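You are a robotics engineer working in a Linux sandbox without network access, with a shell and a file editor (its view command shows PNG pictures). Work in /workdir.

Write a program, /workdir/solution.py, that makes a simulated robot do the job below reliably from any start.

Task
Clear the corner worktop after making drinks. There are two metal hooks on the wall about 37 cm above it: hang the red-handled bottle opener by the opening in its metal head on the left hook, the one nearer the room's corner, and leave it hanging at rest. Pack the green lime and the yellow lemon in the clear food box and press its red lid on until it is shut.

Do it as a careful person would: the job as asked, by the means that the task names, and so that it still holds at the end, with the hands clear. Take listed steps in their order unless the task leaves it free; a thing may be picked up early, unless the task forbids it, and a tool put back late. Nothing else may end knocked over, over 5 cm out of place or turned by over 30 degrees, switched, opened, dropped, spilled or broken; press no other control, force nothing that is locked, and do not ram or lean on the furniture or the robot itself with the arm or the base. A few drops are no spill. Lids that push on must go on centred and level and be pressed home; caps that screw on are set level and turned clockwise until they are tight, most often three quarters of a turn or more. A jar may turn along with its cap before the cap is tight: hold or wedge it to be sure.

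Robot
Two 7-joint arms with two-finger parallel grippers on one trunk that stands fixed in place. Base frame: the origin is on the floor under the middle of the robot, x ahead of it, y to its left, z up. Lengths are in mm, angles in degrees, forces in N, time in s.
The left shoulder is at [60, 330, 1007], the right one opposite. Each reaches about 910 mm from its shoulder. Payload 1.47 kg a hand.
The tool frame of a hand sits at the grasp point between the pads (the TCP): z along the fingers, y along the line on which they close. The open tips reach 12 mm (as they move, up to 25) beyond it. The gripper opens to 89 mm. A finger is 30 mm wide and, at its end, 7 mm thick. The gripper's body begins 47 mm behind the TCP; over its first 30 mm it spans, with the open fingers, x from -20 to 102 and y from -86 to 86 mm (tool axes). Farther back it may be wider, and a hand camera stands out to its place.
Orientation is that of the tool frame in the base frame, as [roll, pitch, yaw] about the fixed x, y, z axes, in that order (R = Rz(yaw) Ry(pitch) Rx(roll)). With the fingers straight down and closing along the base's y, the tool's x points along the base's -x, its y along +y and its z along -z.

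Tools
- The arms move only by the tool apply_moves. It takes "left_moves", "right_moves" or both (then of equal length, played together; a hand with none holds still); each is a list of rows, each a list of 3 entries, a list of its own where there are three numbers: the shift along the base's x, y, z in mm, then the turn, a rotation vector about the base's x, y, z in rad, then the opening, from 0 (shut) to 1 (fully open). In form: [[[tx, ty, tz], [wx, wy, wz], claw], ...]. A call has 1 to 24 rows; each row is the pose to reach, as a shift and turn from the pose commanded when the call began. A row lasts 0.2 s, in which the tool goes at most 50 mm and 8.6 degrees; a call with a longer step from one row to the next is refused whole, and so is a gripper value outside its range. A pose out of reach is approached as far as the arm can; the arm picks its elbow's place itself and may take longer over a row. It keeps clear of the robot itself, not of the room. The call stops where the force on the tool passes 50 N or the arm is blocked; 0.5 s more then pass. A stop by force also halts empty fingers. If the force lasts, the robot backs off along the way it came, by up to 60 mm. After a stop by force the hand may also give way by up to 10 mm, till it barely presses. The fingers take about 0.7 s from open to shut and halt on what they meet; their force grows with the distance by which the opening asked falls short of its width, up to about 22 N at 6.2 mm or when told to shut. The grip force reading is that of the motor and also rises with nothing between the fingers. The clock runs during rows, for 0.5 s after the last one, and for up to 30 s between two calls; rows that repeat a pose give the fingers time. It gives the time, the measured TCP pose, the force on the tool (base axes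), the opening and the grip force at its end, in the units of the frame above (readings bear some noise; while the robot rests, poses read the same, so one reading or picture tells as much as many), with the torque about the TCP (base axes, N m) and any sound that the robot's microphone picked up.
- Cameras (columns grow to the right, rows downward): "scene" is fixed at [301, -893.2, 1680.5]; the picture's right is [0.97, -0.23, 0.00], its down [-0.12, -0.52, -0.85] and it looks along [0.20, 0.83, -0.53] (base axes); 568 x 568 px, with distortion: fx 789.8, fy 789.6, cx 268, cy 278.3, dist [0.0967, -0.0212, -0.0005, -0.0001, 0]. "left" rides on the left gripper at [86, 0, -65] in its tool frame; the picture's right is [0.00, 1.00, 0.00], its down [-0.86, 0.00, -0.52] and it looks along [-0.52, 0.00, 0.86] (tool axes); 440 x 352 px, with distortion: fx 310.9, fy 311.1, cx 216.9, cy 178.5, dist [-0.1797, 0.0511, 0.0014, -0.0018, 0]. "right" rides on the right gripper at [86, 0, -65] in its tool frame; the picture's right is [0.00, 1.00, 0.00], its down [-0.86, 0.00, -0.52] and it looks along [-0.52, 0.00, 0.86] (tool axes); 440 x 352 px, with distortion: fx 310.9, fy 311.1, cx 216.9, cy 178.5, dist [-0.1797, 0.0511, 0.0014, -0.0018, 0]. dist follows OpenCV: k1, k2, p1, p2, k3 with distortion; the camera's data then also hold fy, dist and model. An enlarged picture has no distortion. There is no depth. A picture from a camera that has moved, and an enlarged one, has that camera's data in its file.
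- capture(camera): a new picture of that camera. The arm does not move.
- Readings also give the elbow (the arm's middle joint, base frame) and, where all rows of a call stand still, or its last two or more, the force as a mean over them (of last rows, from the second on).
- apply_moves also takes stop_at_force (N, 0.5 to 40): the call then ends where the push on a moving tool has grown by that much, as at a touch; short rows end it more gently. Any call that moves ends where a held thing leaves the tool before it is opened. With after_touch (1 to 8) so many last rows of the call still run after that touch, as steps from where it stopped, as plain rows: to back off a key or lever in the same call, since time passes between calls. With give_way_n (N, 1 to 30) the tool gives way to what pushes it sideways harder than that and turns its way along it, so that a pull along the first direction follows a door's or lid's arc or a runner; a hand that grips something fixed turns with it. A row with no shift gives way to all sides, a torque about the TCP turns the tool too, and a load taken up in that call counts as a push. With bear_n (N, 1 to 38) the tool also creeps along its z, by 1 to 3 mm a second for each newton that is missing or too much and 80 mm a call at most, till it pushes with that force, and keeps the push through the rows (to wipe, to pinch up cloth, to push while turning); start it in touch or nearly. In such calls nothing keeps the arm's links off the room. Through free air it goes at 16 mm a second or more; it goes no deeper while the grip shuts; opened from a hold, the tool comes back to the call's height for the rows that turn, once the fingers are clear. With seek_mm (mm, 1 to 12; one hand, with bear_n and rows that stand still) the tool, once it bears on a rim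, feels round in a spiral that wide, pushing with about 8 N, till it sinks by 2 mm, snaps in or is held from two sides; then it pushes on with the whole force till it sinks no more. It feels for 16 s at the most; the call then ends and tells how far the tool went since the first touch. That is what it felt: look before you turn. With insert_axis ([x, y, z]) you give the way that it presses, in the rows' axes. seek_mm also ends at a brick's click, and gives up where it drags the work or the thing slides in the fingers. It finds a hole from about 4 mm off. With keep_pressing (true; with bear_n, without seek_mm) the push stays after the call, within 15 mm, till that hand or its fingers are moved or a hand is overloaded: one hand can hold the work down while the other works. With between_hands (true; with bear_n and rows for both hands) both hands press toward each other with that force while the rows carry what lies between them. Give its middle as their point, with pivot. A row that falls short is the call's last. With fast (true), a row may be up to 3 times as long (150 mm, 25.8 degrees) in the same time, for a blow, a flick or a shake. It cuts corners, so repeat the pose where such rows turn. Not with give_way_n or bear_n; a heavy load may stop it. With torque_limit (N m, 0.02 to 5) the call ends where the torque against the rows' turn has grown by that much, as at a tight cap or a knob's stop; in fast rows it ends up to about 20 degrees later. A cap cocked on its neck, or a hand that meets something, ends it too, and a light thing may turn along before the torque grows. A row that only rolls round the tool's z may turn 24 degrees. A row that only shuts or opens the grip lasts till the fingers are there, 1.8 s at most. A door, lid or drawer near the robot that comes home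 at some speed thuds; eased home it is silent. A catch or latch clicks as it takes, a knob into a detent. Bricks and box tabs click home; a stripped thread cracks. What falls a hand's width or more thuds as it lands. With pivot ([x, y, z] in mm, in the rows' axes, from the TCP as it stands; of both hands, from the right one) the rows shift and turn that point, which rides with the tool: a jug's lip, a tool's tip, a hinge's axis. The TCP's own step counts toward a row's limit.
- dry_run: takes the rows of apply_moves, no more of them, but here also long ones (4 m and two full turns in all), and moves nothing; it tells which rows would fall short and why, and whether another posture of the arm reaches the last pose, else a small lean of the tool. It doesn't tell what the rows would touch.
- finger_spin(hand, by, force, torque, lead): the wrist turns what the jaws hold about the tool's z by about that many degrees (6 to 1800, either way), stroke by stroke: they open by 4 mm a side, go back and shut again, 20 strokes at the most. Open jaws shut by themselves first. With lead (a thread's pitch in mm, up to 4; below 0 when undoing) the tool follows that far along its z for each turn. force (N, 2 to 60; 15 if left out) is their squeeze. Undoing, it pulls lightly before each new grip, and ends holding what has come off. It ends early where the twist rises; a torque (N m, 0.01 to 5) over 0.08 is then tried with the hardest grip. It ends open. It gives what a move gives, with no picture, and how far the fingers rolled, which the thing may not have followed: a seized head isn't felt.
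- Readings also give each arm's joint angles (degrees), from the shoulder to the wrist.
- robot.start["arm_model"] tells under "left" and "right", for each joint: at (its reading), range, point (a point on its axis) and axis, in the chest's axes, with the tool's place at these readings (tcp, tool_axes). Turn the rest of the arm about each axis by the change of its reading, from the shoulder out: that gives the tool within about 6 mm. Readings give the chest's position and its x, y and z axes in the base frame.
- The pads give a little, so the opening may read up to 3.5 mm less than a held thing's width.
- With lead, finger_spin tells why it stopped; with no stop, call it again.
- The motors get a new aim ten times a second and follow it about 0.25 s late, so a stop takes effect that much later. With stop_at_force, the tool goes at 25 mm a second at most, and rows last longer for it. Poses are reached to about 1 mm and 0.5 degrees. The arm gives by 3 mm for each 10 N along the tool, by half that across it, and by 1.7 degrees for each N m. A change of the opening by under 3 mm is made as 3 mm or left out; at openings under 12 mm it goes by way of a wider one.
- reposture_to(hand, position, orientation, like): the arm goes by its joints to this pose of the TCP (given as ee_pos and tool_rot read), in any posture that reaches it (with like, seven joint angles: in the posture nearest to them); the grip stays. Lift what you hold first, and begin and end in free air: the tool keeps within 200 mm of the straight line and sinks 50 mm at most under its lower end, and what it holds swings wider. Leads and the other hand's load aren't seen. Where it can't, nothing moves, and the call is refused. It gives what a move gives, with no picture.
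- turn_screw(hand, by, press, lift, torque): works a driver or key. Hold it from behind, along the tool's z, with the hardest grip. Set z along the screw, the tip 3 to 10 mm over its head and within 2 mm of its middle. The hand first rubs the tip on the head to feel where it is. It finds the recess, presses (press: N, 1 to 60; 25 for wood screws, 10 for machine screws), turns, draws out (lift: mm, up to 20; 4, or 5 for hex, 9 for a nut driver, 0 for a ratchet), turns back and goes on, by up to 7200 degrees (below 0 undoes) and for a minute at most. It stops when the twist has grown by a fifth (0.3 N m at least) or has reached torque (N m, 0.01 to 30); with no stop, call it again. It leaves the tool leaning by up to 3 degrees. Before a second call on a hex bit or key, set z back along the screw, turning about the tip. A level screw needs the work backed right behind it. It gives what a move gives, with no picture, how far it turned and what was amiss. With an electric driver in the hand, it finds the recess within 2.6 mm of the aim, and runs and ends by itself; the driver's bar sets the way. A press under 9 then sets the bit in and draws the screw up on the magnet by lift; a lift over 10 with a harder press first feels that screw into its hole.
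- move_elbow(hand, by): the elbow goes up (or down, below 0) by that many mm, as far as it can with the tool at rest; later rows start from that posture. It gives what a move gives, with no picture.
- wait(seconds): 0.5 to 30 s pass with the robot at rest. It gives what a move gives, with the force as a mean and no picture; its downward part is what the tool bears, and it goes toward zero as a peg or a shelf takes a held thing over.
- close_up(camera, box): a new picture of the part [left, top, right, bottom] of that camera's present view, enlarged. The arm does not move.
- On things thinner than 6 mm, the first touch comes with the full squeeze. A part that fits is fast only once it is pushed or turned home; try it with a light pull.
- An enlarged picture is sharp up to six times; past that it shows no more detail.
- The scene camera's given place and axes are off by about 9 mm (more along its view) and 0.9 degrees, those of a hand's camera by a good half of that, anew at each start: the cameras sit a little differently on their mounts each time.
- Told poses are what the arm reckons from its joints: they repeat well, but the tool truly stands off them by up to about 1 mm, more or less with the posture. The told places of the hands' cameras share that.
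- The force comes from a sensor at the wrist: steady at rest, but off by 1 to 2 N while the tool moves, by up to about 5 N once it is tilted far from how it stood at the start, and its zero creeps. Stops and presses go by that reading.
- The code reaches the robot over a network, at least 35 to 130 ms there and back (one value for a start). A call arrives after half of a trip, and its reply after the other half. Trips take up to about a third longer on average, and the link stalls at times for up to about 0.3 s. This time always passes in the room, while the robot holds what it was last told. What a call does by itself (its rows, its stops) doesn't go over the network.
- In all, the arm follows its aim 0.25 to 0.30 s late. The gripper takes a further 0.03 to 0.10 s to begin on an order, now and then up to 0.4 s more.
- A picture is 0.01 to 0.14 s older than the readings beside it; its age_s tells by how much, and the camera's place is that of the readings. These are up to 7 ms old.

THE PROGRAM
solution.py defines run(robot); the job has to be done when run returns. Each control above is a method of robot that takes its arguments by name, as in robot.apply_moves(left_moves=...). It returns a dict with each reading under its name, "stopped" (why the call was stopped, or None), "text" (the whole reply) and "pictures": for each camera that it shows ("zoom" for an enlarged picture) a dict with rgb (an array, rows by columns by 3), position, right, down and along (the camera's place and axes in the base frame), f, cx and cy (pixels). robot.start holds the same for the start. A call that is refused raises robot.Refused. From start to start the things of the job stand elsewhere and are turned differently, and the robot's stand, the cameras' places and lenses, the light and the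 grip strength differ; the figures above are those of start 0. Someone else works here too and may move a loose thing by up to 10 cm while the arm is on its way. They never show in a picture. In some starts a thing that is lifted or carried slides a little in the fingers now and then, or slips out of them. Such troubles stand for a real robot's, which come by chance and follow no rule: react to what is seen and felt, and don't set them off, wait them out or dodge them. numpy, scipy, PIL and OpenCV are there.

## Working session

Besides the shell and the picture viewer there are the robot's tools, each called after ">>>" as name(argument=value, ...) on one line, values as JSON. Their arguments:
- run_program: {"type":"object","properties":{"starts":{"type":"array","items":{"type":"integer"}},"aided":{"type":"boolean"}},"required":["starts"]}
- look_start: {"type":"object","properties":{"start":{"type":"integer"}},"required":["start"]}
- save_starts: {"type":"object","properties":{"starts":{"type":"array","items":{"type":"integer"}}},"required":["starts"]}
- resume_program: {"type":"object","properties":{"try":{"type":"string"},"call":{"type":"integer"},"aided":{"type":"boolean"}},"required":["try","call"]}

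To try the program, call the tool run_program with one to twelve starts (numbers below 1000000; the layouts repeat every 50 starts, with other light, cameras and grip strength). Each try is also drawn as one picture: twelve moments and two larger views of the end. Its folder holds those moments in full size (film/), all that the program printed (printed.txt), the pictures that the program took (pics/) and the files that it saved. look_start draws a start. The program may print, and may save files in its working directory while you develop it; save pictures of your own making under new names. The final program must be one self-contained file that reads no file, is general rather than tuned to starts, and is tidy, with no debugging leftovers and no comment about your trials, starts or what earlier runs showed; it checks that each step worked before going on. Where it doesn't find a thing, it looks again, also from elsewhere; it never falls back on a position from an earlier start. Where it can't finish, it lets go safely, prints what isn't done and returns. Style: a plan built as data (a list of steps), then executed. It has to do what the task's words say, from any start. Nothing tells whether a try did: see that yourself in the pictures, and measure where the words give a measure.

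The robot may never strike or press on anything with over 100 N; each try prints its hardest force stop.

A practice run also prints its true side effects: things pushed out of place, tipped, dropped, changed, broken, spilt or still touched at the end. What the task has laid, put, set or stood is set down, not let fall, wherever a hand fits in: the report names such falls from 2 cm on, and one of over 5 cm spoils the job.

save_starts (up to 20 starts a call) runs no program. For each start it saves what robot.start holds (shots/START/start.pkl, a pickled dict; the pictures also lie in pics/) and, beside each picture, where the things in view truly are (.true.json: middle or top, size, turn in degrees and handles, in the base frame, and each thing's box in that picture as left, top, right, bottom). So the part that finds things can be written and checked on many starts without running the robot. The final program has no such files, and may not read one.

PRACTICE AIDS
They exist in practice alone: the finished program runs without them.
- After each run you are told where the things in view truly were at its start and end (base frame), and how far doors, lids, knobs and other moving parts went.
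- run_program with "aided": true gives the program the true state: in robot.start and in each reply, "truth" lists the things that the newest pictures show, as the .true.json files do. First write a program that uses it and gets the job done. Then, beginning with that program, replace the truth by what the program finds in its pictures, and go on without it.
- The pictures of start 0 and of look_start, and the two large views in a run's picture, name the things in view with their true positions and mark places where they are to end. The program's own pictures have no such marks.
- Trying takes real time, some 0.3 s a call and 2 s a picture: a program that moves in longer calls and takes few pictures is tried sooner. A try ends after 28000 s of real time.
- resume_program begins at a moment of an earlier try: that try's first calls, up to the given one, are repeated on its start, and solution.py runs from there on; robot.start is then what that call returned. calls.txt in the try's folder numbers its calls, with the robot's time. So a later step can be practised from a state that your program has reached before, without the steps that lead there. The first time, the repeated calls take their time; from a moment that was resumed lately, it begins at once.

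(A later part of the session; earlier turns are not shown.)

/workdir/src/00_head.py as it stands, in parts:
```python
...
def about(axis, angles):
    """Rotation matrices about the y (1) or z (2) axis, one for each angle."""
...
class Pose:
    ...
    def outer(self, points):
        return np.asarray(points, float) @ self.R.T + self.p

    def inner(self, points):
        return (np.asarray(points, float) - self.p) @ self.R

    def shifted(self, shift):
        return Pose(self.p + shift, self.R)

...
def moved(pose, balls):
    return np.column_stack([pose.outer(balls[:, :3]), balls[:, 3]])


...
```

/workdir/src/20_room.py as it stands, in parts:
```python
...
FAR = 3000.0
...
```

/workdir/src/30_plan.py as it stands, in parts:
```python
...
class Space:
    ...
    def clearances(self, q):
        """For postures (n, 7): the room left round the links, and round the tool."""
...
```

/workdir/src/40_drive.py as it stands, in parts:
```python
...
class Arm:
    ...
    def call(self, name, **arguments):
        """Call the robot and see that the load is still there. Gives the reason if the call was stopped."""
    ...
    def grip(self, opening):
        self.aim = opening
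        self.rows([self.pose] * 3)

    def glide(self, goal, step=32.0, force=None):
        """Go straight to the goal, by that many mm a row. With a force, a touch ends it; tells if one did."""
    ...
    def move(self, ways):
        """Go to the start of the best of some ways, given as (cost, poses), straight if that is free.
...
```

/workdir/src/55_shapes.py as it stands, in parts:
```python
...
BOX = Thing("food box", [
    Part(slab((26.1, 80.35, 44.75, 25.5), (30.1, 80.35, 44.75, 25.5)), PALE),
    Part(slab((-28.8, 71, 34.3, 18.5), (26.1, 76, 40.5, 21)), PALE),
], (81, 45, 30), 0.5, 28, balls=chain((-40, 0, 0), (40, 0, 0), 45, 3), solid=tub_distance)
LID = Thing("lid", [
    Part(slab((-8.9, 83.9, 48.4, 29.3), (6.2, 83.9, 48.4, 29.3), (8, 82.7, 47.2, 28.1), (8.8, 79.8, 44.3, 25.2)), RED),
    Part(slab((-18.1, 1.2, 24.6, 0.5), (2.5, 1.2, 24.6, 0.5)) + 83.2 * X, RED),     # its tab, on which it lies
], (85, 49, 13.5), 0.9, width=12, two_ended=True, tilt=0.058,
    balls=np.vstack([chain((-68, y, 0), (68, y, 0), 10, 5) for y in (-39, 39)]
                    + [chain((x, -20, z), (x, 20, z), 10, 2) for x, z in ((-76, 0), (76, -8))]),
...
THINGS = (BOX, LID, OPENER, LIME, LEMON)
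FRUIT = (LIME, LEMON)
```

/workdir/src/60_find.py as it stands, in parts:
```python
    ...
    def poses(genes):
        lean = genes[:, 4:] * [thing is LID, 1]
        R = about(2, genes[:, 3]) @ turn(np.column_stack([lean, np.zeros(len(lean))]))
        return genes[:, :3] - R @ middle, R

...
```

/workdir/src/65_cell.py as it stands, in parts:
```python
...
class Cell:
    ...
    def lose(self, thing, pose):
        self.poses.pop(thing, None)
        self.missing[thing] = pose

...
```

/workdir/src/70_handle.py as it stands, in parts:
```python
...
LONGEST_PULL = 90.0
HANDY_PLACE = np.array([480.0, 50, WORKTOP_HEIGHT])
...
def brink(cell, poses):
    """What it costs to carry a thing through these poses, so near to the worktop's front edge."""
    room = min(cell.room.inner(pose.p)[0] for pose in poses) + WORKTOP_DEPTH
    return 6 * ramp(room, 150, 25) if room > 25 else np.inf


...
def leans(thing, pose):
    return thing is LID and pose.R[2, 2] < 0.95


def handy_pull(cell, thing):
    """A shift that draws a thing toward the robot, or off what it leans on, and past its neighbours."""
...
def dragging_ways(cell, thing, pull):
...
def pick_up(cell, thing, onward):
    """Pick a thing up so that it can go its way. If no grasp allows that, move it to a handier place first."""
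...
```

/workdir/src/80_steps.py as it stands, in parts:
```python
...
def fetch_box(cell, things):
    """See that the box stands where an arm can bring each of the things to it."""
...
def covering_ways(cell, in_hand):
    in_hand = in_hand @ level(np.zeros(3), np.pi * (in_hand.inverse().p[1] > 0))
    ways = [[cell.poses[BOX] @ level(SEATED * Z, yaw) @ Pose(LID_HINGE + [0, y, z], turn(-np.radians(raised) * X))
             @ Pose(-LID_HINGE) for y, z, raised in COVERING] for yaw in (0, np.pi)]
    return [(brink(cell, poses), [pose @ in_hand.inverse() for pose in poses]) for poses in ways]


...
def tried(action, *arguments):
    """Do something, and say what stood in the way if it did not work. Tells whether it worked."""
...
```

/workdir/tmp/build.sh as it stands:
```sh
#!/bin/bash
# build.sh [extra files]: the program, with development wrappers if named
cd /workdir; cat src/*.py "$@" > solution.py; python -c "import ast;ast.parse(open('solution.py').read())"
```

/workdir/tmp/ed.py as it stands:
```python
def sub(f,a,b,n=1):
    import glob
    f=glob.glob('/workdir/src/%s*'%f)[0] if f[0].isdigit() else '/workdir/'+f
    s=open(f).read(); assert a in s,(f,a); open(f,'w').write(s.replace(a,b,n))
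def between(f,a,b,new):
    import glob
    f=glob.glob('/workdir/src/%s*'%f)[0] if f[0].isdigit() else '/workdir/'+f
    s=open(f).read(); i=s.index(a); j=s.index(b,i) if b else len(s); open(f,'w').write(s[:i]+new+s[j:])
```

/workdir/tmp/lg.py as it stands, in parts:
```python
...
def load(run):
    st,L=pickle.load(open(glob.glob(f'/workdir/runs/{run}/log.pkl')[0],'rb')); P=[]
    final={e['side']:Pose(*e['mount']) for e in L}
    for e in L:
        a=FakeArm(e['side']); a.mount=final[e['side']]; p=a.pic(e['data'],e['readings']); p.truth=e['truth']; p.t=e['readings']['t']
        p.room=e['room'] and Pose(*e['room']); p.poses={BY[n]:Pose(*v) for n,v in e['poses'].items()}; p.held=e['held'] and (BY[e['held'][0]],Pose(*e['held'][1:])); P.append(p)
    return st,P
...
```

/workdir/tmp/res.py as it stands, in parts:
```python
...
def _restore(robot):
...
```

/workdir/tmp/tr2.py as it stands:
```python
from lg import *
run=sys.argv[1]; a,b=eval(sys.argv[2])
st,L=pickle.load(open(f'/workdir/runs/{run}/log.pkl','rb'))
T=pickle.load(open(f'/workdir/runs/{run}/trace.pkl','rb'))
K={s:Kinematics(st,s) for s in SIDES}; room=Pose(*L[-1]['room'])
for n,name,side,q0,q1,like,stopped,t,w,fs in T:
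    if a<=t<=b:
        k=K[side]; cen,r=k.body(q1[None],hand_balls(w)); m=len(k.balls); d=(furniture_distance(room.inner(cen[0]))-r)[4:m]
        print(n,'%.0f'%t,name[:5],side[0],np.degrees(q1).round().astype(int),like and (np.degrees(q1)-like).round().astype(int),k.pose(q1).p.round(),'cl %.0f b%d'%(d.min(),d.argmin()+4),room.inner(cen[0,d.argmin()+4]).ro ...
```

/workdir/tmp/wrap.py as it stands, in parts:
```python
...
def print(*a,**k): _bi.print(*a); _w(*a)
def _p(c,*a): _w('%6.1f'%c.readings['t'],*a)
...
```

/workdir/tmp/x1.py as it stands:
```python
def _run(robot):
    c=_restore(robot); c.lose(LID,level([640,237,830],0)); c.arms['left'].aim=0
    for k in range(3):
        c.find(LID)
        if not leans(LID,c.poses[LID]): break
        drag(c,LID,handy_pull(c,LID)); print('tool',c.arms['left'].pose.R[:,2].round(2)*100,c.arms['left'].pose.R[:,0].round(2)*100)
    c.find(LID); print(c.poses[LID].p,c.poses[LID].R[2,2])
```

```bash
cd /workdir/tmp; cut -c1-150 ../runs/040_start43/dev.txt
```

```text
 706.4 ! apply_moves None thud
 712.3 #2 inspect lid 0.86 (array([623.9, 250.8, 849.6]), 'tilt 36', 'err [0.9 0.8 -0.4] -0°')
 712.3 DRAG lid [52.2 -5.2 0. ]
 721.1 #3 lid seen 1.00/0.61 [624.8 249.4 850.2] moved 2 err [1.8 -0.6 0.2] -0°
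 730.8 feel left 6.8 [-2. 0.4 6.5] [677.3 227.3 845.8] [-0.1 0.3 1.2]
 736.3 bear 5 [729.6 222.2 845.1] [-0.6 0.6 1.7]
tool [43. -4. -90.] [90. -9. 43.]
 752.5 #6 inspect lid 0.94 (array([670.5, 245.1, 840. ]), 'tilt 27', 'err [0.5 0.1 -2. ] -0°')
 752.5 DRAG lid [40.8 -3.2 0. ]
 761.8 #7 lid seen 1.00/0.62 [671.3 244.3 842.4] moved 3 err [1.3 -0.7 0.4] 0°
 771.6 feel left 7.5 [-2.5 0. 7.1] [728.2 222.1 844.9] [-0.2 0.4 1.1]
 777.1 bear 5 [768.6 219.4 843.9] [-1.3 0.4 3.6]
tool [43. -4. -90.] [90. -7. 43.]
 785.0 #8 lid seen 0.99/1.00 [704.3 241.3 814.5] err [0.3 -0.7 1.5] 0°
[704.3 241.3 814.5] 0.9983184714677966
END real 102s
```

```bash
cd /workdir/tmp; cat > e18.py <<'E'
from ed import *
between('70_handle','''def handy_pull(''','''def dragging_ways(''','''def handy_pull(cell, thing):
    """A shift that draws a thing toward the robot, or off what it leans on, and past its neighbours."""
    pose = cell.poses[thing]
    gap = cell.room.outer(np.clip(cell.room.inner(HANDY_PLACE), -400, -200)) - pose.p
    if leans(thing, pose):
        gap = FAR * pose.R[:, 2]
    best = gap * [1, 1, 0] * min(1, LONGEST_PULL / np.linalg.norm(gap[:2]))

    def cost(pull):
        swept = np.array([moved(pose.shifted(part * pull), thing.balls) for part in (0.5, 1)])
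        walls = cell.clearances(swept + [0, 0, 25, 0], THINGS)[0]
        loose = cell.clearances(swept, [thing, *FRUIT] if thing is BOX else [thing])[1]
        return (np.linalg.norm(pull - best) / np.linalg.norm(best) + max(20 - walls, 0) / 10 + max(15 - loose, 0) / 10
                + min(brink(cell, [pose.shifted(pull)]), 9) / 3)

    return min((part * about(2, swing) @ best for part in (1, 0.7, 0.45) for swing in (0, -0.4, 0.4, -0.8, 0.8)), key=cost)


''')
E
python e18.py; python res.py 038_start43 "put the lid on" tmp/x1.py; sed -n 379,392p ../runs/038_start43/calls.txt
```

```text
put the lid on call 341
379 704.3 s apply_moves
380 706.2 s apply_moves
381 706.8 s capture
382 708.4 s apply_moves
383 708.9 s capture
384 711.1 s apply_moves
385 711.6 s capture
386 714.6 s apply_moves
387 715.2 s capture
388 719.2 s apply_moves
389 721.9 s apply_moves
390 722.5 s capture
391 726.3 s apply_moves
392 730.6 s apply_moves
```

>>> resume_program(try="038_start43", call=384, aided=true)

```text
start 43: the program ran to its end; ended at 721 s after 7 calls; force stops 0; side effects: none; picture: runs/041_start43/film.png
truly, at the start (base frame, mm): bottle opener middle [837.0, 377.0, 812.0], turned 23.0 degrees; left corner hook top [903.0, 208.0, 1172.0], turned -90.0 degrees; lime middle [425.0, 462.0, 823.0], turned 178.0 degrees; food box middle [558.0, 285.0, 830.0], turned 90.0 degrees; lemon middle [689.0, 1.0, 828.0], turned -90.0 degrees; light switch middle [505.0, 490.0, 1236.0], turned to 6.0 degrees (shut -6.0, open 6.0); lid middle [559.0, -80.0, 813.0], turned 0.0 degrees
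truly, at the end (base frame, mm): bottle opener middle [900.0, 206.0, 1108.0], turned -132.0 degrees; left corner hook top [903.0, 208.0, 1172.0], turned -90.0 degrees; food box middle [555.0, 284.0, 830.0], turned 90.0 degrees; lemon middle [552.0, 257.0, 832.0], turned -43.0 degrees; lid middle [589.0, 311.0, 863.0], turned 151.0 degrees; light switch middle [505.0, 490.0, 1236.0], turned to 6.0 degrees (shut -6.0, open 6.0)
truly, parts that move: light switch turns from -6 (shut) to 6 (open) degrees: 6 at the start, 6 to 6 on the way, 6 at the end
[588.2 311.3 862.4] 0.9903657386216987
END real 25s
```

```bash
cd /workdir/tmp; cat > x2.py <<'E'
def _run(robot):
    c=_restore(robot); rng=np.random.default_rng(SEED)
    for k in range(COUNT):
        t=c.readings['t']; arm=None
        try:
            for n in range(4):
                try:
                    fetch_box(c,(LID,)); arm=pick_up(c,LID,partial(covering_ways,c)); break
                except Setback as e:
                    _p(c,'SB',e)
                    for a in c.arms.values():
                        if a.held: tried(set_down,c,a)
            print('RECOVERED' if arm else 'FAILED','in %.0f'%(c.readings['t']-t))
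            if not arm: return
            way=arm.move(covering_ways(c,arm.in_hand)); b=c.poses[BOX]; side=np.sign(b.inner((way[0]@arm.in_hand).p)[1])
            d=np.array([rng.uniform(-60,60),-side*rng.uniform(10,80),0]); arm.glide(way[0].shifted(b.R@d))
            pose=arm.pose@arm.in_hand; _p(c,'DROP at',b.inner(pose.p)); arm.held=None; arm.grip(40); c.lose(LID,pose); arm.call('wait',seconds=1)
        except Setback as e: _p(c,'SB',e)
E
(echo "SEED,COUNT=1,10"; cat x2.py) > x3.py; python res.py 038_start43 "put the lid on" tmp/x3.py
```

```text
put the lid on call 341
```

>>> resume_program(try="038_start43", call=341, aided=true)

```text
start 43: the program ran to its end; ended at 1039 s after 224 calls; force stops 0; side effects: none; picture: runs/042_start43/film.png
truly, at the start (base frame, mm): bottle opener middle [837.0, 377.0, 812.0], turned 23.0 degrees; left corner hook top [903.0, 208.0, 1172.0], turned -90.0 degrees; lime middle [425.0, 462.0, 823.0], turned 178.0 degrees; food box middle [558.0, 285.0, 830.0], turned 90.0 degrees; lemon middle [689.0, 1.0, 828.0], turned -90.0 degrees; light switch middle [505.0, 490.0, 1236.0], turned to 6.0 degrees (shut -6.0, open 6.0); lid middle [559.0, -80.0, 813.0], turned 0.0 degrees
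truly, at the end (base frame, mm): bottle opener middle [900.0, 206.0, 1108.0], turned -132.0 degrees; left corner hook top [903.0, 208.0, 1172.0], turned -90.0 degrees; lime middle [557.0, 325.0, 825.0], turned -9.0 degrees; food box middle [555.0, 284.0, 830.0], turned 90.0 degrees; lemon middle [552.0, 257.0, 832.0], turned -43.0 degrees; lid middle [747.0, 237.0, 808.0], turned -57.0 degrees
truly, parts that move: light switch turns from -6 (shut) to 6 (open) degrees: 6 at the start, 6 to 6 on the way, 6 at the end; left pan cupboard door turns from 0 (shut) to 88 (open) degrees: 0 at the start, 0 to 0 on the way, 0 at the end; right sliding door slides from 0 (shut) to 560 (open) mm: 0 at the start, 0 to 0 on the way, 0 at the end
RECOVERED in 56
FAILED in 344
END real 906s
```

```bash
cd /workdir/tmp; grep -v "grasp lid None" ../runs/042_start43/dev.txt | cut -c1-140 | head -50; python - <<'E'
import pickle
st,L=pickle.load(open('../runs/042_start43/log.pkl','rb'))
print([(i,round(l['readings']['t'])) for i,l in enumerate(L)][:24])
E
```

```text
 631.6 grasp lid ('left', [0.06, -0.0, -1.0], 'k0', 'o40') 0.4s
 644.8 #0 lid seen 0.86/0.95 [561.1 -78.7 814.1] moved 1 err [2.1 1.3 1.1] -0°
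 649.6 #1 lid seen 0.97/0.92 [560.3 -79.6 813.3] moved 1 err [1.3 0.4 0.3] -0°
 657.2 feel left 5.0 [-0.1 -0.2 5. ] [571. -40.4 842.5] [-0.1 0.3 1.5]
 660.4 ! apply_moves stopped in row 4 (left hand): the held thing left the tool; the commanded pose is now the measured one None
 661.5 SB the lid slipped out of the hand
 666.8 #2 lid seen 1.00/1.00 [560. -84.6 814.6] err [-0. -1.6 1.6] 0°
 666.8 grasp lid ('left', [0.06, -0.0, -1.0], 'k0', 'o40') 0.2s
 672.2 #3 lid seen 0.87/0.94 [561.3 -84.1 814.3] moved 1 err [1.3 -1.1 1.3] 0°
 676.6 #4 lid seen 0.98/0.91 [560.9 -83.5 812.8] moved 2 err [0.9 -0.5 -0.2] 0°
 684.4 feel left 5.6 [-0.5 -0.1 5.6] [570.7 -123.2 842.6] [-0.3 0.3 1.2]
RECOVERED in 56
 694.9 ! reposture_to stopped (left hand): the held thing left the tool; the commanded pose is now the measured one None
 694.9 SB the lid slipped out of the hand
 712.4 #7 inspect lid 0.85 (array([804.8, 270. , 810.6]), 'tilt 0', 'err [0.8 -0. 2.6] 0°')
 712.4 grasp lid ('left', [0.11, -0.17, -0.98], 'k0', 'o40') 0.2s
 718.0 #8 lid seen 0.74/0.81 [803.1 271.8 813.5] moved 4 err [-0.9 1.8 5.5] 0°
 719.9 grasp lid ('left', [0.15, -0.22, -0.96], 'k0', 'o40') 0.3s
 728.6 #9 lid seen 0.84/0.92 [805.3 267.8 812.5] moved 5 err [1.3 -2.2 4.5] 0°
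 730.7 grasp lid ('left', [0.09, -0.12, -0.99], 'k0', 'o40') 0.2s
 739.5 #10 lid seen 0.76/0.80 [803.4 270.6 813.6] moved 4 err [-0.6 0.6 5.6] 0°
 743.8 #11 lid seen 0.67/0.92 [803.1 271.5 813.3] moved 1 err [-0.9 1.5 5.3] 0°
 747.1 grasp lid ('left', [0.15, -0.22, -0.96], 'k0', 'o40') 0.2s
 756.1 #12 lid seen 0.85/0.92 [805.3 268.1 812.5] moved 4 err [1.3 -1.9 4.5] 0°
 758.2 grasp lid ('left', [0.09, -0.12, -0.99], 'k0', 'o40') 0.2s
 758.2 DRAG lid [-77.3 -46.1 0. ]
 765.2 #13 lid seen 0.65/0.60 [798.3 268.9 813.7] moved 7 err [-5.7 -1.1 5.7] 4°
 765.2 grasp lid ('left', [0.09, -0.12, -0.99], 'k0', 'o40') 0.2s
 778.9 #14 lid seen 0.75/0.87 [803.1 271. 813.5] moved 5 err [-0.9 1. 5.5] 0°
 783.4 #15 lid seen 0.66/0.92 [803.1 271.3 813.1] moved 0 err [-0.9 1.3 5.1] 0°
 786.9 grasp lid ('left', [0.15, -0.22, -0.96], 'k0', 'o40') 0.3s
 795.8 #16 lid seen 0.87/0.92 [805.4 267.6 812.7] moved 4 err [1.4 -2.4 4.7] 1°
 797.9 SB the lid could not be picked up
 797.9 grasp lid ('left', [0.09, -0.12, -0.99], 'k0', 'o40') 0.2s
 807.2 #17 lid seen 0.73/0.81 [802.8 271.3 813.6] moved 5 err [-1.2 1.3 5.6] 0°
 809.2 grasp lid ('left', [0.15, -0.22, -0.96], 'k0', 'o40') 0.3s
 818.2 #18 lid seen 0.88/0.92 [805.3 267.8 813. ] moved 4 err [1.3 -2.2 5. ] 1°
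 820.4 grasp lid ('left', [0.09, -0.12, -0.99], 'k0', 'o40') 0.2s
 829.2 #19 lid seen 0.75/0.80 [803.5 271.1 813.6] moved 4 err [-0.5 1.1 5.6] 0°
 833.6 #20 lid seen 0.67/0.92 [803.3 271.5 813.3] moved 1 err [-0.7 1.5 5.3] 0°
 837.1 grasp lid ('left', [0.15, -0.22, -0.96], 'k0', 'o40') 0.2s
 845.9 #21 lid seen 0.84/0.92 [804.1 267.6 812.5] moved 4 err [0.1 -2.4 4.5] 0°
 848.1 grasp lid ('left', [0.09, -0.12, -0.99], 'k0', 'o40') 0.2s
 848.1 DRAG lid [-77.3 -46.2 0. ]
 855.2 #22 lid seen 0.64/0.61 [799.6 269.4 814.1] moved 5 err [-4.4 -0.6 6.1] 4°
 869.7 bear 5 [744.3 230.2 834.1] [4.7 1.8 11.5]
 882.6 #23 lid seen 0.90/1.00 [727.5 225.5 813.3] 
 882.6 grasp lid ('left', [0.03, -0.05, -1.0], 'k0', 'o40') 0.2s
 891.5 #24 lid seen 0.84/0.96 [728. 225.3 813.4] moved 1 
 893.5 grasp lid ('left', [-0.03, 0.05, -1.0], 'k0', 'o40') 0.2s
[(0, 645), (1, 650), (2, 667), (3, 672), (4, 677), (5, 700), (6, 706), (7, 712), (8, 718), (9, 729), (10, 740), (11, 744), (12, 756), (13, 765), (14, 779), (15, 783), (16, 796), (17, 807), (18, 818), (19, 829), (20, 834), (21, 846), (22, 855), (23, 883)]
```

```bash
cd /workdir/tmp; python lg.py 042_start43 5,7,8,23 4 1.0 0.8 0 2>&1 | tail -2; cat ../src/60_find.py
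```

```text
# ---------------------------------------------------------------- finding things

SURE = 0.55             # the merit of a fit that is believed
MAP_STEP = 3.0
WORKTOP_AREA = ((-WORKTOP_DEPTH - 40, -900), (0, 0))
HOOK_AREA = ((60, 330), (660, 520))
# How far a guessed pose may be off, along and about the thing's own axes.
LOOSE = (15, 15, 8, 0.2, 0.2, 0.3)
ON_WALL = (20, 20, 8, 0, 0, 0)


def measure_mount(picture):
    """Where the camera sits on the hand, told by the outline of the fingers before a light wall."""
    def tip_edges(change, reach):
        picture.arm.mount = nudged(CAMERA_MOUNT, change)
        found = Edges(picture, finger_parts(picture.opening), picture.tool, reach, hidden_too=True)
        found.keep(found.points[:, 2] > tip_reach(picture.opening) - 22)
        return found

    def camera(change):
        return picture.tool @ nudged(CAMERA_MOUNT, change)

    def contrast(change):
        uv = picture.pixels(picture.tool.outer(edges.points), camera(change))
        inside, outside = picture.colours(np.array([uv - 4 * edges.normals, uv + 4 * edges.normals])) @ GREY
        return np.mean((outside - inside) / (outside + inside + 10))

    def misses(change):
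        return edges.misses(picture.tool, camera(change))

    edges = tip_edges(np.zeros(6), 2)
    best = max(np.mgrid[-16:17:2, -16:17:2, -28:29:4, :1, :1, :1].reshape(6, -1).T.astype(float), key=contrast)
    for reach in (6, 4, 2, 2):
        edges = tip_edges(best, reach)
        best = settle(misses, edges.weights, best, MOUNT_SPREAD, 0.6 * reach)
    return Fit(nudged(CAMERA_MOUNT, best), support(misses(best), edges.weights, 1.5), 1)


def plane_view(picture, plane, area, step):
    """The picture drawn onto a part of a plane: the points in the plane's frame, their colours, which are seen."""
    (x0, y0), (x1, y1) = area
    grid = np.mgrid[x0:x1:step, y0:y1:step, :1].transpose(1, 2, 3, 0)[:, :, 0]
    uv = picture.pixels(plane.outer(grid))
    return grid, picture.colours(uv), picture.shows(uv)


def fit_room(pictures, guess, reach):
    """Fit the dark worktop's outline: the tops of the upstands and the front edge."""
    back, side = np.linspace(-750, 0, 26), np.linspace(-WORKTOP_DEPTH, BACK_WALL, 20)
    cloud = ([(BACK_WALL, y, UPSTAND_HEIGHT) for y in back] + [(x, 0, UPSTAND_HEIGHT) for x in side]
             + [(-WORKTOP_DEPTH, y, 0) for y in back])
    return fit(pictures, [Part(np.array(cloud), DARK)], guess, (30, 30, 0, 0, 0, 0.05), reach, 2.0)


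def find_room(pictures):
    """Find the corner as two straight edges, square to each other, from the dark worktop to the light walls."""
    places, slopes = [], []
    for picture in pictures:
        plane = Pose((WORKTOP_HEIGHT + UPSTAND_HEIGHT) * Z)
        grid, colours, seen = plane_view(picture, plane, ((0, -900), (1400, 900)), 5.0)
        slope = np.stack(np.gradient(cv2.GaussianBlur(-darkness(colours), (0, 0), 1.0)), axis=-1)
        steep = ndimage.binary_erosion(seen, iterations=4) & (np.linalg.norm(slope, axis=-1) > 0.15)
        places.append(grid[steep][:, :2])
        slopes.append(slope[steep])
    places, slopes = np.vstack(places), np.vstack(slopes)

    def wall(angle, nearest, farthest):
        normal = heading(angle)[:2]
        weights = (slopes @ normal) * (unit(slopes) @ normal > 0.95)
        votes, bins = np.histogram(places @ normal, np.arange(nearest, farthest, 5.0), weights=weights)
        votes = ndimage.gaussian_filter1d(votes, 1.5)
        return votes.max(), bins[votes.argmax()] + 2.5

    found = []
    for yaw in np.radians(np.arange(-75, 76)):
        (back, x), (side, y) = wall(yaw, WORKTOP_DEPTH + 100, 1300), wall(yaw + np.pi / 2, 100, 1100)
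        found.append((back * side, yaw, about(2, yaw) @ [x - BACK_WALL, y, WORKTOP_HEIGHT]))
    _, yaw, corner = max(found, key=lambda entry: entry[0])
    return fit_room(pictures, level(corner, yaw), 25)


@cache
def stencil(thing, yaw):
    """A filter that answers with the contrast between a band inside the thing's outline and one outside it."""
    size = int((thing.half[0] + 30) / MAP_STEP)
    corners = (thing.parts[0].cloud @ about(2, yaw).T)[:, 1::-1] / MAP_STEP + size
    inside = cv2.fillConvexPoly(np.zeros((2 * size + 1,) * 2), cv2.convexHull(np.int32(16 * corners)), 1, shift=4) > 0
    inner = inside & ~ndimage.binary_erosion(inside, iterations=4)
    outer = ndimage.binary_dilation(inside, iterations=4) & ~inside
    return np.float32(inner / inner.sum() - outer / outer.sum())


def patches(picture, thing, plane, area, yaws, count):
    """Poses on a plane where the picture shows patches of the thing's size and colour, the best first."""
    plane = plane @ Pose(thing.rim_height * Z)
    grid, colours, seen = plane_view(picture, plane, area, MAP_STEP)
    if seen.sum() < 100:
        return []
    tint = thing.parts[0].look.tint(colours)
    tint = np.float32(np.clip(tint - np.percentile(tint[seen], 35), 0, 1) * seen)
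    scores = np.array([cv2.filter2D(tint, -1, stencil(thing, yaw), borderType=cv2.BORDER_CONSTANT) for yaw in yaws])
    found = []
    while len(found) < count and scores.max() > 0.15:
        k, i, j = np.unravel_index(scores.argmax(), scores.shape)
        found.append(plane @ level(grid[i, j] - thing.rim_height * Z, yaws[k]))
        alike = np.abs(wrap(yaws - yaws[k], np.pi)) < 0.6
        scores[alike[:, None, None] & (np.linalg.norm(grid - grid[i, j], axis=-1) < thing.half[1])] = 0
    return found


def either_way(thing, pose):
    """The pose, and if the thing's ends differ, the one in which its main part lies the other way round."""
    middle = Pose(thing.parts[0].cloud[:, 0].mean() * X)
    return [pose @ middle @ level(np.zeros(3), yaw) @ middle.inverse() for yaw in (0, np.pi)[:1 + thing.two_ended]]


def best_fit(pictures, thing, guesses, spread, reach):
    fits = [fit(pictures, thing.parts, guess, spread, reach, thing.roughness) for guess in guesses]
    return max(fits, key=lambda found: found.merit, default=Fit(Pose(np.zeros(3))))


def flat_fit(pictures, thing, guesses, reach):
    """The best fit of a thing that lies flat. The opener may be rolled on its round handle, which is not noted."""
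    guesses = [thing.lying(pose) for guess in guesses for pose in either_way(thing, guess)]
    found = best_fit(pictures, thing, guesses, (20, 20, 0.7, 0.3 * (thing is OPENER), 0, 0.4), reach)
    return Fit(thing.lying(found.pose), found.support, found.seen)


def search(picture, thing, room):
    """The best fit of a thing that lies flat anywhere on the worktop."""
    guesses = patches(picture, thing, room @ Pose(thing.half[2] * Z), WORKTOP_AREA, np.arange(18) * np.pi / 18, 3)
    return flat_fit([picture], thing, guesses, 15)


def tint_at(picture, thing, points):
    """How much of the thing's colour the picture shows at some points; a little where it does not show them."""
    uv = picture.pixels(points)
    return np.where(picture.shows(uv), thing.parts[0].look.tint(picture.colours(uv)), 0.3)


def coloured_places(pictures, thing, room):
    """Points over the worktop at which all the pictures show the thing's colour."""
    (x0, y0), (x1, y1) = WORKTOP_AREA
    points = room.outer(np.mgrid[x0:x1:6, y0:y1:6, 10:95:10].reshape(3, -1, 9).transpose(1, 2, 0))
    return points[np.min([tint_at(picture, thing, points) for picture in pictures], axis=0) > 0.7]


def search_aloft(pictures, thing, room, rng):
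    """The best fit of a thing that may lean or lie on another: random poses are bred till they cover its colour."""
    places = coloured_places(pictures, thing, room)
    if not len(places):
        return Fit(room)
    cloud = thing.parts[0].cloud
    middle, rays = cloud[:, 0].mean() * X, np.array([heading(angle) for angle in np.arange(16) * np.pi / 8])
    ends = (cloud - middle)[((cloud - middle) @ (rays / np.ptp(cloud, axis=0)).T).argmax(axis=0)] * [1, 1, 0]
    probes = middle + np.vstack([ends - 5 * rays, 0.4 * ends[::2], ends + 7 * rays])
    signs = np.repeat([1 / 24, -1 / 16], [24, 16])

    def poses(genes):
        lean = genes[:, 4:] * [thing is LID, 1]
        R = about(2, genes[:, 3]) @ turn(np.column_stack([lean, np.zeros(len(lean))]))
        return genes[:, :3] - R @ middle, R

    spread = np.array([12, 12, 8, 0.25, 0.25, 0.25])
    genes = np.column_stack([rng.choice(places, 12000), rng.uniform(0, np.pi, 12000), rng.normal(0, 0.45, (12000, 2))])
    families = np.arange(12000) % 6
    for shrink in (1, 0.7, 0.5, 0.3, 0.2):
        p, R = poses(genes)
        points = p[:, None] + probes @ R.transpose(0, 2, 1)
        score = sum(tint_at(picture, thing, points) @ signs for picture in pictures)
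        score -= 0.02 * np.maximum(WORKTOP_HEIGHT - points[:, :16, 2].min(axis=1), 0)
        best = np.array([np.argsort(np.where(families == k, -score, np.inf))[:12] for k in range(6)])
        p, R, parents = p[best[:, 0]], R[best[:, 0]], np.repeat(best.ravel(), 40)
        genes, families = genes[parents] + shrink * spread * rng.normal(size=(len(parents), 6)), families[parents]
    return best_fit(pictures, thing, [pose for guess in map(Pose, p, R) for pose in either_way(thing, guess)], LOOSE, 10)


def find_hooks(picture, room):
    """The hooks' plates from the corner outward, with their z axes out of the wall and their y axes up."""
    wall = room @ Pose(BACK_WALL * X, np.column_stack([-Y, Z, -X]))
    fits = [fit([picture], PLATE.parts, guess, ON_WALL, 12, PLATE.roughness)
            for guess in patches(picture, PLATE, wall, HOOK_AREA, np.zeros(1), 12)]
    return sorted((f.pose for f in fits if f.merit > SURE), key=lambda pose: wall.inner(pose.p)[0])
```

View /workdir/tmp/m1.png

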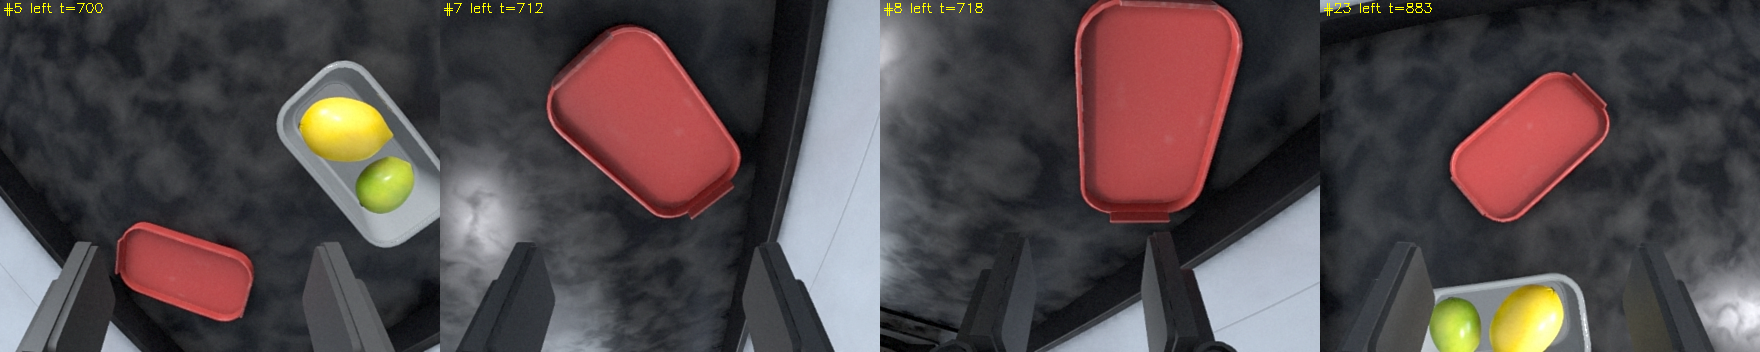

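```bash
cd /workdir/tmp; grep -c slipped ../runs/038_start*/printed.txt; python tr2.py 042_start43 684,696 | cut -c1-110; (echo "SEED,COUNT=2,12"; cat x2.py) > x3.py; python res.py 038_start35 "put the lid on" tmp/x3.py
```

```text
../runs/038_start24/printed.txt:0
../runs/038_start25/printed.txt:0
../runs/038_start30/printed.txt:2
../runs/038_start35/printed.txt:1
../runs/038_start43/printed.txt:3
../runs/038_start47/printed.txt:2
../runs/038_start48/printed.txt:0
../runs/038_start49/printed.txt:0
368 684 apply l [ 32  49  17  68 -17  63  50] None [ 570. -123.  842.] cl 144 b28 [-370. -626.  189.] stopped 
369 686 apply l [ 32  50  17  67 -17  64  50] None [ 571. -122.  843.] cl 144 b28 [-369. -626.  190.] 
370 688 apply l [ 33  46  17  59 -15  74  48] None [ 570. -122.  926.] cl 157 b25 [-375. -625.  383.] 
371 689 repos l [ 32  45  17  59 -14  75  48] [ 0  0 -1  0  0  0  0] [ 571. -121.  934.] cl 152 b25 [-374. -62
372 691 repos l [35 38  3 67 -5 73 15] [ 0  0  1 -1 -1  0  0] [591. -54. 945.] cl 128 b25 [-352. -563.  402.] 
373 692 repos l [ 38  31 -12  76   6  71 -19] [0 0 0 0 0 0 0] [611.  28. 965.] cl 134 b11 [-670. -209.  441.] 
374 694 repos l [ 45  30 -29  82  13  71 -43] [ 1  0 -1  0  1  0  0] [618.  94. 951.] cl 141 b11 [-691. -213. 
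375 695 repos l [ 48  29 -38  86  17  71 -63] [-3 -1  5 -1 -2  0  4] [621. 154. 952.] cl 138 b11 [-705. -206. 
put the lid on call 145
```

```bash
cd /workdir/tmp; python res.py 038_start25 "put the lid on" tmp/x3.py; cat ../src/50_vision.py | sed -n 1,200p
```

```text
put the lid on call 149


# ---------------------------------------------------------------- pictures and outline fitting

FAINT_EDGE = 8.0
MOUNT_SPREAD = np.array([4, 4, 7, 0.006, 0.006, 0.006])


class Picture:
    """A picture of a hand's camera, with the pose and the opening of the hand that took it."""

    def __init__(self, data, arm):
        self.arm, self.tool, self.opening = arm, arm.pose, arm.read("width")
        self.rgb = cv2.GaussianBlur(np.float32(data["rgb"]), (0, 0), 0.7)
        self.focal = np.array([data["f"], data.get("fy", data["f"])])
        self.middle = np.array([data["cx"], data["cy"]])
        self.dist = np.array(data.get("dist", np.zeros(5)), float)
        self.hidden = np.zeros(self.rgb.shape[:2], np.uint8)
        self.hide(finger_parts(self.opening) + knuckle_parts(self.opening), self.tool)

    @property
    def camera(self):
        return self.tool @ self.arm.mount

    def hide(self, parts, pose, margin=4):
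        """Mark the place of something that stands in front."""
        for part in parts:
            uv = np.int32(np.clip(self.pixels(self.outline(pose.outer(part.cloud))[0]), -FAR, FAR))
            if len(uv) > 2:
                cv2.fillPoly(self.hidden, [uv], 1)
                cv2.polylines(self.hidden, [uv], True, 1, 2 * margin + 1)

    def pixels(self, points, camera=None):
        local = (camera or self.camera).inner(points)
        flat = local[..., :2] / np.maximum(local[..., 2:], 1e-3)
        r2 = np.minimum((flat ** 2).sum(axis=-1, keepdims=True), 2)
        k1, k2, p1, p2, k3 = self.dist
        skew = 2 * np.clip(flat, -2, 2) @ [[p2], [p1]]
        return self.middle + self.focal * (flat * (1 + r2 * (k1 + r2 * (k2 + r2 * k3)) + skew) + r2 * [p2, p1])

    def scale(self, point):
        """Pixels for each mm at a point."""
        return self.focal[0] / max(np.linalg.norm(point - self.camera.p), 60)

    def shows(self, uv, border=2, hidden_too=False):
        high = np.array(self.hidden.shape[::-1]) - 1
        inside = ((uv >= border) & (uv <= high - border)).all(axis=-1)
        u, v = np.moveaxis(np.clip(uv, 0, high).astype(int), -1, 0)
        return inside & (hidden_too | (self.hidden[v, u] == 0))

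    def colours(self, uv):
        uv = np.float32(np.clip(uv, -FAR, FAR))
        return cv2.remap(self.rgb, uv, None, cv2.INTER_LINEAR, borderMode=cv2.BORDER_REPLICATE)

    def outline(self, cloud, spacing=4.0):
        """Points along the outline of a convex cloud, and the outline's direction at each."""
        local = self.camera.inner(cloud)
        ahead = local[:, 2] > 20 + 0.3 * np.linalg.norm(local[:, :2], axis=1)
        if ahead.sum() < 3:
            return np.zeros((2, 0, 3))
        cloud, depth = cloud[ahead], local[ahead, 2]
        flat = self.focal * local[ahead, :2] / depth[:, None]
        a = cv2.convexHull(np.float32(flat), returnPoints=False).ravel()
        b = np.roll(a, -1)
        way = np.append(0, np.cumsum(np.linalg.norm(flat[b] - flat[a], axis=1)))
        count = min(int(way[-1] / spacing) + 8, 600)
        place = np.interp(np.arange(count) * way[-1] / count, way, np.arange(len(way)))
        k = place.astype(int)
        near, far = (1 - place + k) / depth[a[k]], (place - k) / depth[b[k]]
        side = cloud[b[k]] - cloud[a[k]]
        return cloud[a[k]] + side * (far / (near + far))[:, None], unit(side)

    def edges(self, points, directions, part, reach, hidden_too):
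        """Look across an outline for the place where the part's colour ends.

        Gives the points that are in view, their outward normals, the edges found and how far each is trusted.
        """
        uv = self.pixels(points)
        seen = self.shows(uv, 3, hidden_too)
        points, uv = points[seen], uv[seen]
        if not len(uv):
            return points, uv, uv, np.zeros(0)
        normals = unit(self.pixels(points + 0.1 * directions[seen]) - uv)[:, ::-1] * [1, -1]
        steps = np.arange(-np.ceil(reach) - 3, np.ceil(reach) + 3.1, 0.5)
        probes = uv[:, None] + steps[:, None] * normals[:, None]
        colours = self.colours(probes)
        profile, tint = colours @ part.look.mix, part.look.tint(colours)
        if part.look.mirrors:
            profile, tint = np.abs(profile - profile[:, -1:]), np.abs(tint - tint[:, -1:])
        fall = (profile[:, 3:-7] + profile[:, 4:-6] - profile[:, 6:-4] - profile[:, 7:-3]) / 2
        steps = steps[6:-6]
        trust = (fall[:, 1:-1] >= fall[:, :-2]) & (fall[:, 1:-1] > fall[:, 2:]) & self.shows(probes[:, 6:-6], 1, hidden_too)
        trust = trust * ramp(np.maximum(tint[:, :-12], tint[:, 3:-9]) - tint[:, 12:], 0.05, 0.25)
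        k = (trust * np.sqrt(np.maximum(fall[:, 1:-1], 0)) / (1 + (steps / reach) ** 2)).argmax(axis=1)
        rows = np.arange(len(k))
        before, strength, after = fall[rows, k], fall[rows, k + 1], fall[rows, k + 2]
        shift = steps[k] + 0.25 * np.clip((after - before) / np.maximum(2 * strength - before - after, 1e-6), -1, 1)
        usual = max(np.percentile(strength, 70), FAINT_EDGE)
        return points, normals, uv + shift[:, None] * normals, trust[rows, k] * ramp(strength / usual, 0.15, 0.45)


@dataclass
class Look:
    """A colour: a linear mix of red, green and blue to place its edges, and a tint that is high only inside it."""
    mix: np.ndarray
    tint: Callable
    mirrors: bool = False   # whether it may as well look darker as lighter than its background


@dataclass
class Part:
    """A convex piece of a thing."""
    cloud: np.ndarray
    look: Look


class Edges:
    """The edges that a picture shows along the outline of a shape at a given pose."""

    def __init__(self, picture, parts, pose, reach, hidden_too=False):
        self.picture, found, self.length = picture, [], 0
        outlines = [picture.outline(pose.outer(part.cloud)) for part in parts]
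        contours = [np.float32(picture.pixels(points)) for points, _ in outlines]
        for part, (points, directions), own in zip(parts, outlines, contours):
            free = np.ones(len(points), bool)
            for contour in contours:
                if contour is not own and len(contour):
                    free &= np.array([cv2.pointPolygonTest(contour, uv, True) < -0.5 for uv in own.tolist()], bool)
            self.length += free.sum()
            found.append(picture.edges(points[free], directions[free], part, reach, hidden_too))
        points, self.normals, self.edges, self.weights = (np.concatenate(column) for column in zip(*found))
        self.points = pose.inner(points)

    def keep(self, which):
        self.points, self.normals, self.edges, self.weights = (
            column[which] for column in (self.points, self.normals, self.edges, self.weights))

    def misses(self, pose, camera=None):
        return ((self.picture.pixels(pose.outer(self.points), camera) - self.edges) * self.normals).sum(axis=1)


def nudged(pose, change):
    """The pose after a shift and a turn vector, both in its own axes."""
    return pose @ Pose(change[:3], turn(change[3:]))


def settle(misses, weights, change, spread, scale):
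    """Improve the change of some parameters, each with its expected spread, till the misses are least."""
    steps = np.diag(np.asarray(spread, float))[np.nonzero(spread)]
    for _ in range(2):
        r = misses(change)
        J = np.column_stack([(misses(change + 1e-3 * step) - r) / 1e-3 for step in steps])
        so_far, move = steps @ change / (steps ** 2).sum(axis=1), np.zeros(len(steps))
        for _ in range(4):
            JW = J.T * weights / (1 + ((r + J @ move) / scale) ** 2) ** 2
            move = -np.linalg.solve(JW @ J + np.eye(len(steps)), JW @ r + so_far)
        change = change + move @ steps
    return change


def support(misses, weights, tolerance):
    return float(np.mean(weights / (1 + (misses / tolerance) ** 4)))


@dataclass
class Fit:
    pose: Pose
    support: float = 0.0    # the share of the outline in view that lies on an edge
    seen: float = 0.0       # the share of the outline that is in view

    @property
    def merit(self):
        return self.support * min(self.seen / 0.6, 1) ** 0.5


def fit(pictures, parts, guess, spread, reach=12.0, roughness=0.5):
    """Move a shape from a guessed pose, off by up to reach mm, till its outline lies on the edges shown."""
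    change = np.zeros(6)
    scales = np.array([picture.scale(guess.p) for picture in pictures])
    for within in np.geomspace(reach, 1.5 * roughness, 5):
        reaches = np.clip(within * scales, 2, 50)
        edges = [Edges(picture, parts, nudged(guess, change), r) for picture, r in zip(pictures, reaches)]
        weights, counts = np.concatenate([e.weights for e in edges]), [len(e.weights) for e in edges]
        if weights.sum() < 5:
            return Fit(guess)

        def misses(c):
            pose = nudged(guess, c)
            return np.concatenate([e.misses(pose) for e in edges])

        tolerance = np.repeat(1 + roughness * scales, counts)
        change = settle(misses, weights / tolerance ** 2, change, spread, 0.7 * np.repeat(reaches, counts))
    return Fit(nudged(guess, change), support(misses(change), weights, tolerance),
               max(len(e.weights) / max(e.length, 1) for e in edges))
```

>>> resume_program(try="038_start25", call=149, aided=true)

```text
start 25: the program ran to its end; ended at 716 s after 237 calls; force stops 0; side effects: none; picture: runs/043_start25/film.png
truly, at the start (base frame, mm): bottle opener middle [774.0, 115.0, 812.0], turned -137.0 degrees; left corner hook top [903.0, 158.0, 1172.0], turned -90.0 degrees; lime middle [514.0, 266.0, 823.0], turned 93.0 degrees; food box middle [504.0, 50.0, 830.0], turned -99.0 degrees; lemon middle [815.0, -137.0, 828.0], turned -86.0 degrees; light switch middle [505.0, 440.0, 1236.0], turned to 6.0 degrees (shut -6.0, open 6.0)
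truly, at the end (base frame, mm): 
truly, parts that move: light switch turns from -6 (shut) to 6 (open) degrees: 6 at the start, 6 to 6 on the way, 6 at the end; left pan cupboard door turns from 0 (shut) to 88 (open) degrees: 0 at the start, 0 to 0 on the way, 0 at the end
RECOVERED in 25
FAILED in 409
END real 708s
```

```bash
cd /workdir/tmp; grep -v "grasp lid None" ../runs/043_start25/dev.txt | cut -c1-140 | head -32; python - <<'E'
import pickle
st,L=pickle.load(open('../runs/043_start25/log.pkl','rb'))
print([(i,round(l['readings']['t']),l['truth'].get('lid',{}).get('centre')) for i,l in enumerate(L)][:8])
E
python lg.py 043_start25 2,3,4,5 4 1.0 0.8 0 2>&1 | tail -2
```

```text
 273.0 grasp lid ('right', [0.06, -0.0, -1.0], 'k0', 'o40') 1.6s
 283.1 #0 lid seen 0.85/0.94 [560.2 -131.1 813.4] moved 3 err [1.2 -1.1 0.4] -0°
 287.6 #1 lid seen 0.98/0.91 [560.1 -131.2 812.8] moved 1 err [1.1 -1.2 -0.2] -0°
 294.9 feel left 5.3 [-0.1 1.1 5.2] [570.5 -169.6 842.2] [-0.5 0.1 1. ]
RECOVERED in 25
 303.6 DROP at [-28.5 -60. 110.6]
 315.4 #4 inspect lid 0.87 (array([654.2, 0.4, 812.8]), 'tilt 3', 'err [0.2 -0.6 4.8] -1°')
 315.4 grasp lid ('left', [-0.0, -0.06, -1.0], 'k0', 'o40') 1.1s
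 342.0 #5 lid seen 0.79/1.00 [653.9 -0.5 812.8] moved 1 err [-0.1 -1.5 4.8] 0°
 344.0 grasp lid ('left', [-0.0, 0.06, -1.0], 'k0', 'o40') 1.0s
 347.3 #6 lid seen 0.89/0.95 [653.8 2. 813.5] moved 3 err [-0.2 1. 5.5] 0°
 351.6 #7 lid seen 0.74/0.91 [653.7 2.3 814.1] moved 1 err [-0.3 1.3 6.1] -0°
 354.9 grasp lid ('left', [-0.0, -0.06, -1.0], 'k0', 'o40') 1.0s
 358.1 #8 lid seen 0.79/0.98 [653.7 1.9 813.4] moved 1 err [-0.3 0.9 5.4] 0°
 360.0 grasp lid ('left', [-0.0, 0.06, -1.0], 'k0', 'o40') 1.1s
 363.4 #9 lid seen 0.90/0.94 [653.7 2.7 813.3] moved 1 err [-0.3 1.7 5.3] 0°
 368.2 #10 lid seen 0.75/0.91 [653. 1. 812.9] moved 2 err [-1. 0. 4.9] -0°
 380.4 SB the fingers did not catch the lid
 395.8 #13 inspect lid 0.78 (array([662.6, 1.6, 814.1]), 'tilt 3', 'err [0.6 0.6 6.1] -0°')
 395.8 grasp lid ('left', [-0.0, -0.06, -1.0], 'k0', 'o40') 0.9s
 401.9 #14 lid seen 0.84/1.00 [661.8 1.5 813.5] moved 1 err [-0.2 0.5 5.5] 1°
 404.0 grasp lid ('left', [0.0, 0.06, -1.0], 'k0', 'o40') 1.1s
 413.9 #15 lid seen 0.83/0.86 [661.6 -1.2 813.4] moved 3 err [-0.4 -2.2 5.4] 0°
 415.9 grasp lid ('left', [-0.0, -0.06, -1.0], 'k0', 'o40') 1.0s
 425.6 #16 lid seen 0.79/0.92 [661.6 1.1 813.3] moved 2 err [-0.4 0.1 5.3] 1°
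 427.6 grasp lid ('left', [0.0, 0.06, -1.0], 'k0', 'o40') 1.0s
 437.2 #17 lid seen 0.85/0.86 [661.3 -1.6 813.4] moved 3 err [-0.7 -2.6 5.4] 0°
 439.2 grasp lid ('left', [-0.0, -0.06, -1.0], 'k0', 'o40') 1.1s
 439.2 DRAG lid [-37.8 14.6 0. ]
 445.3 #18 lid seen 0.81/0.75 [659.1 1.3 813.2] moved 4 err [-2.9 0.3 5.2] -2°
 459.3 bear 5 [637.5 17. 833.6] [2.5 -1.3 5.8]
 479.6 #21 inspect lid 0.81 (array([629.1, 15.8, 813.9]), 'tilt 3', 'err [1.1 1.8 5.9] -0°')
[(0, 283, [559.0, -130.0, 813.0]), (1, 288, [559.0, -130.0, 813.0]), (2, 310, [654.0, 1.0, 808.0]), (3, 313, [654.0, 1.0, 808.0]), (4, 315, [654.0, 1.0, 808.0]), (5, 342, [654.0, 1.0, 808.0]), (6, 347, [654.0, 1.0, 808.0]), (7, 352, [654.0, 1.0, 808.0])]
```

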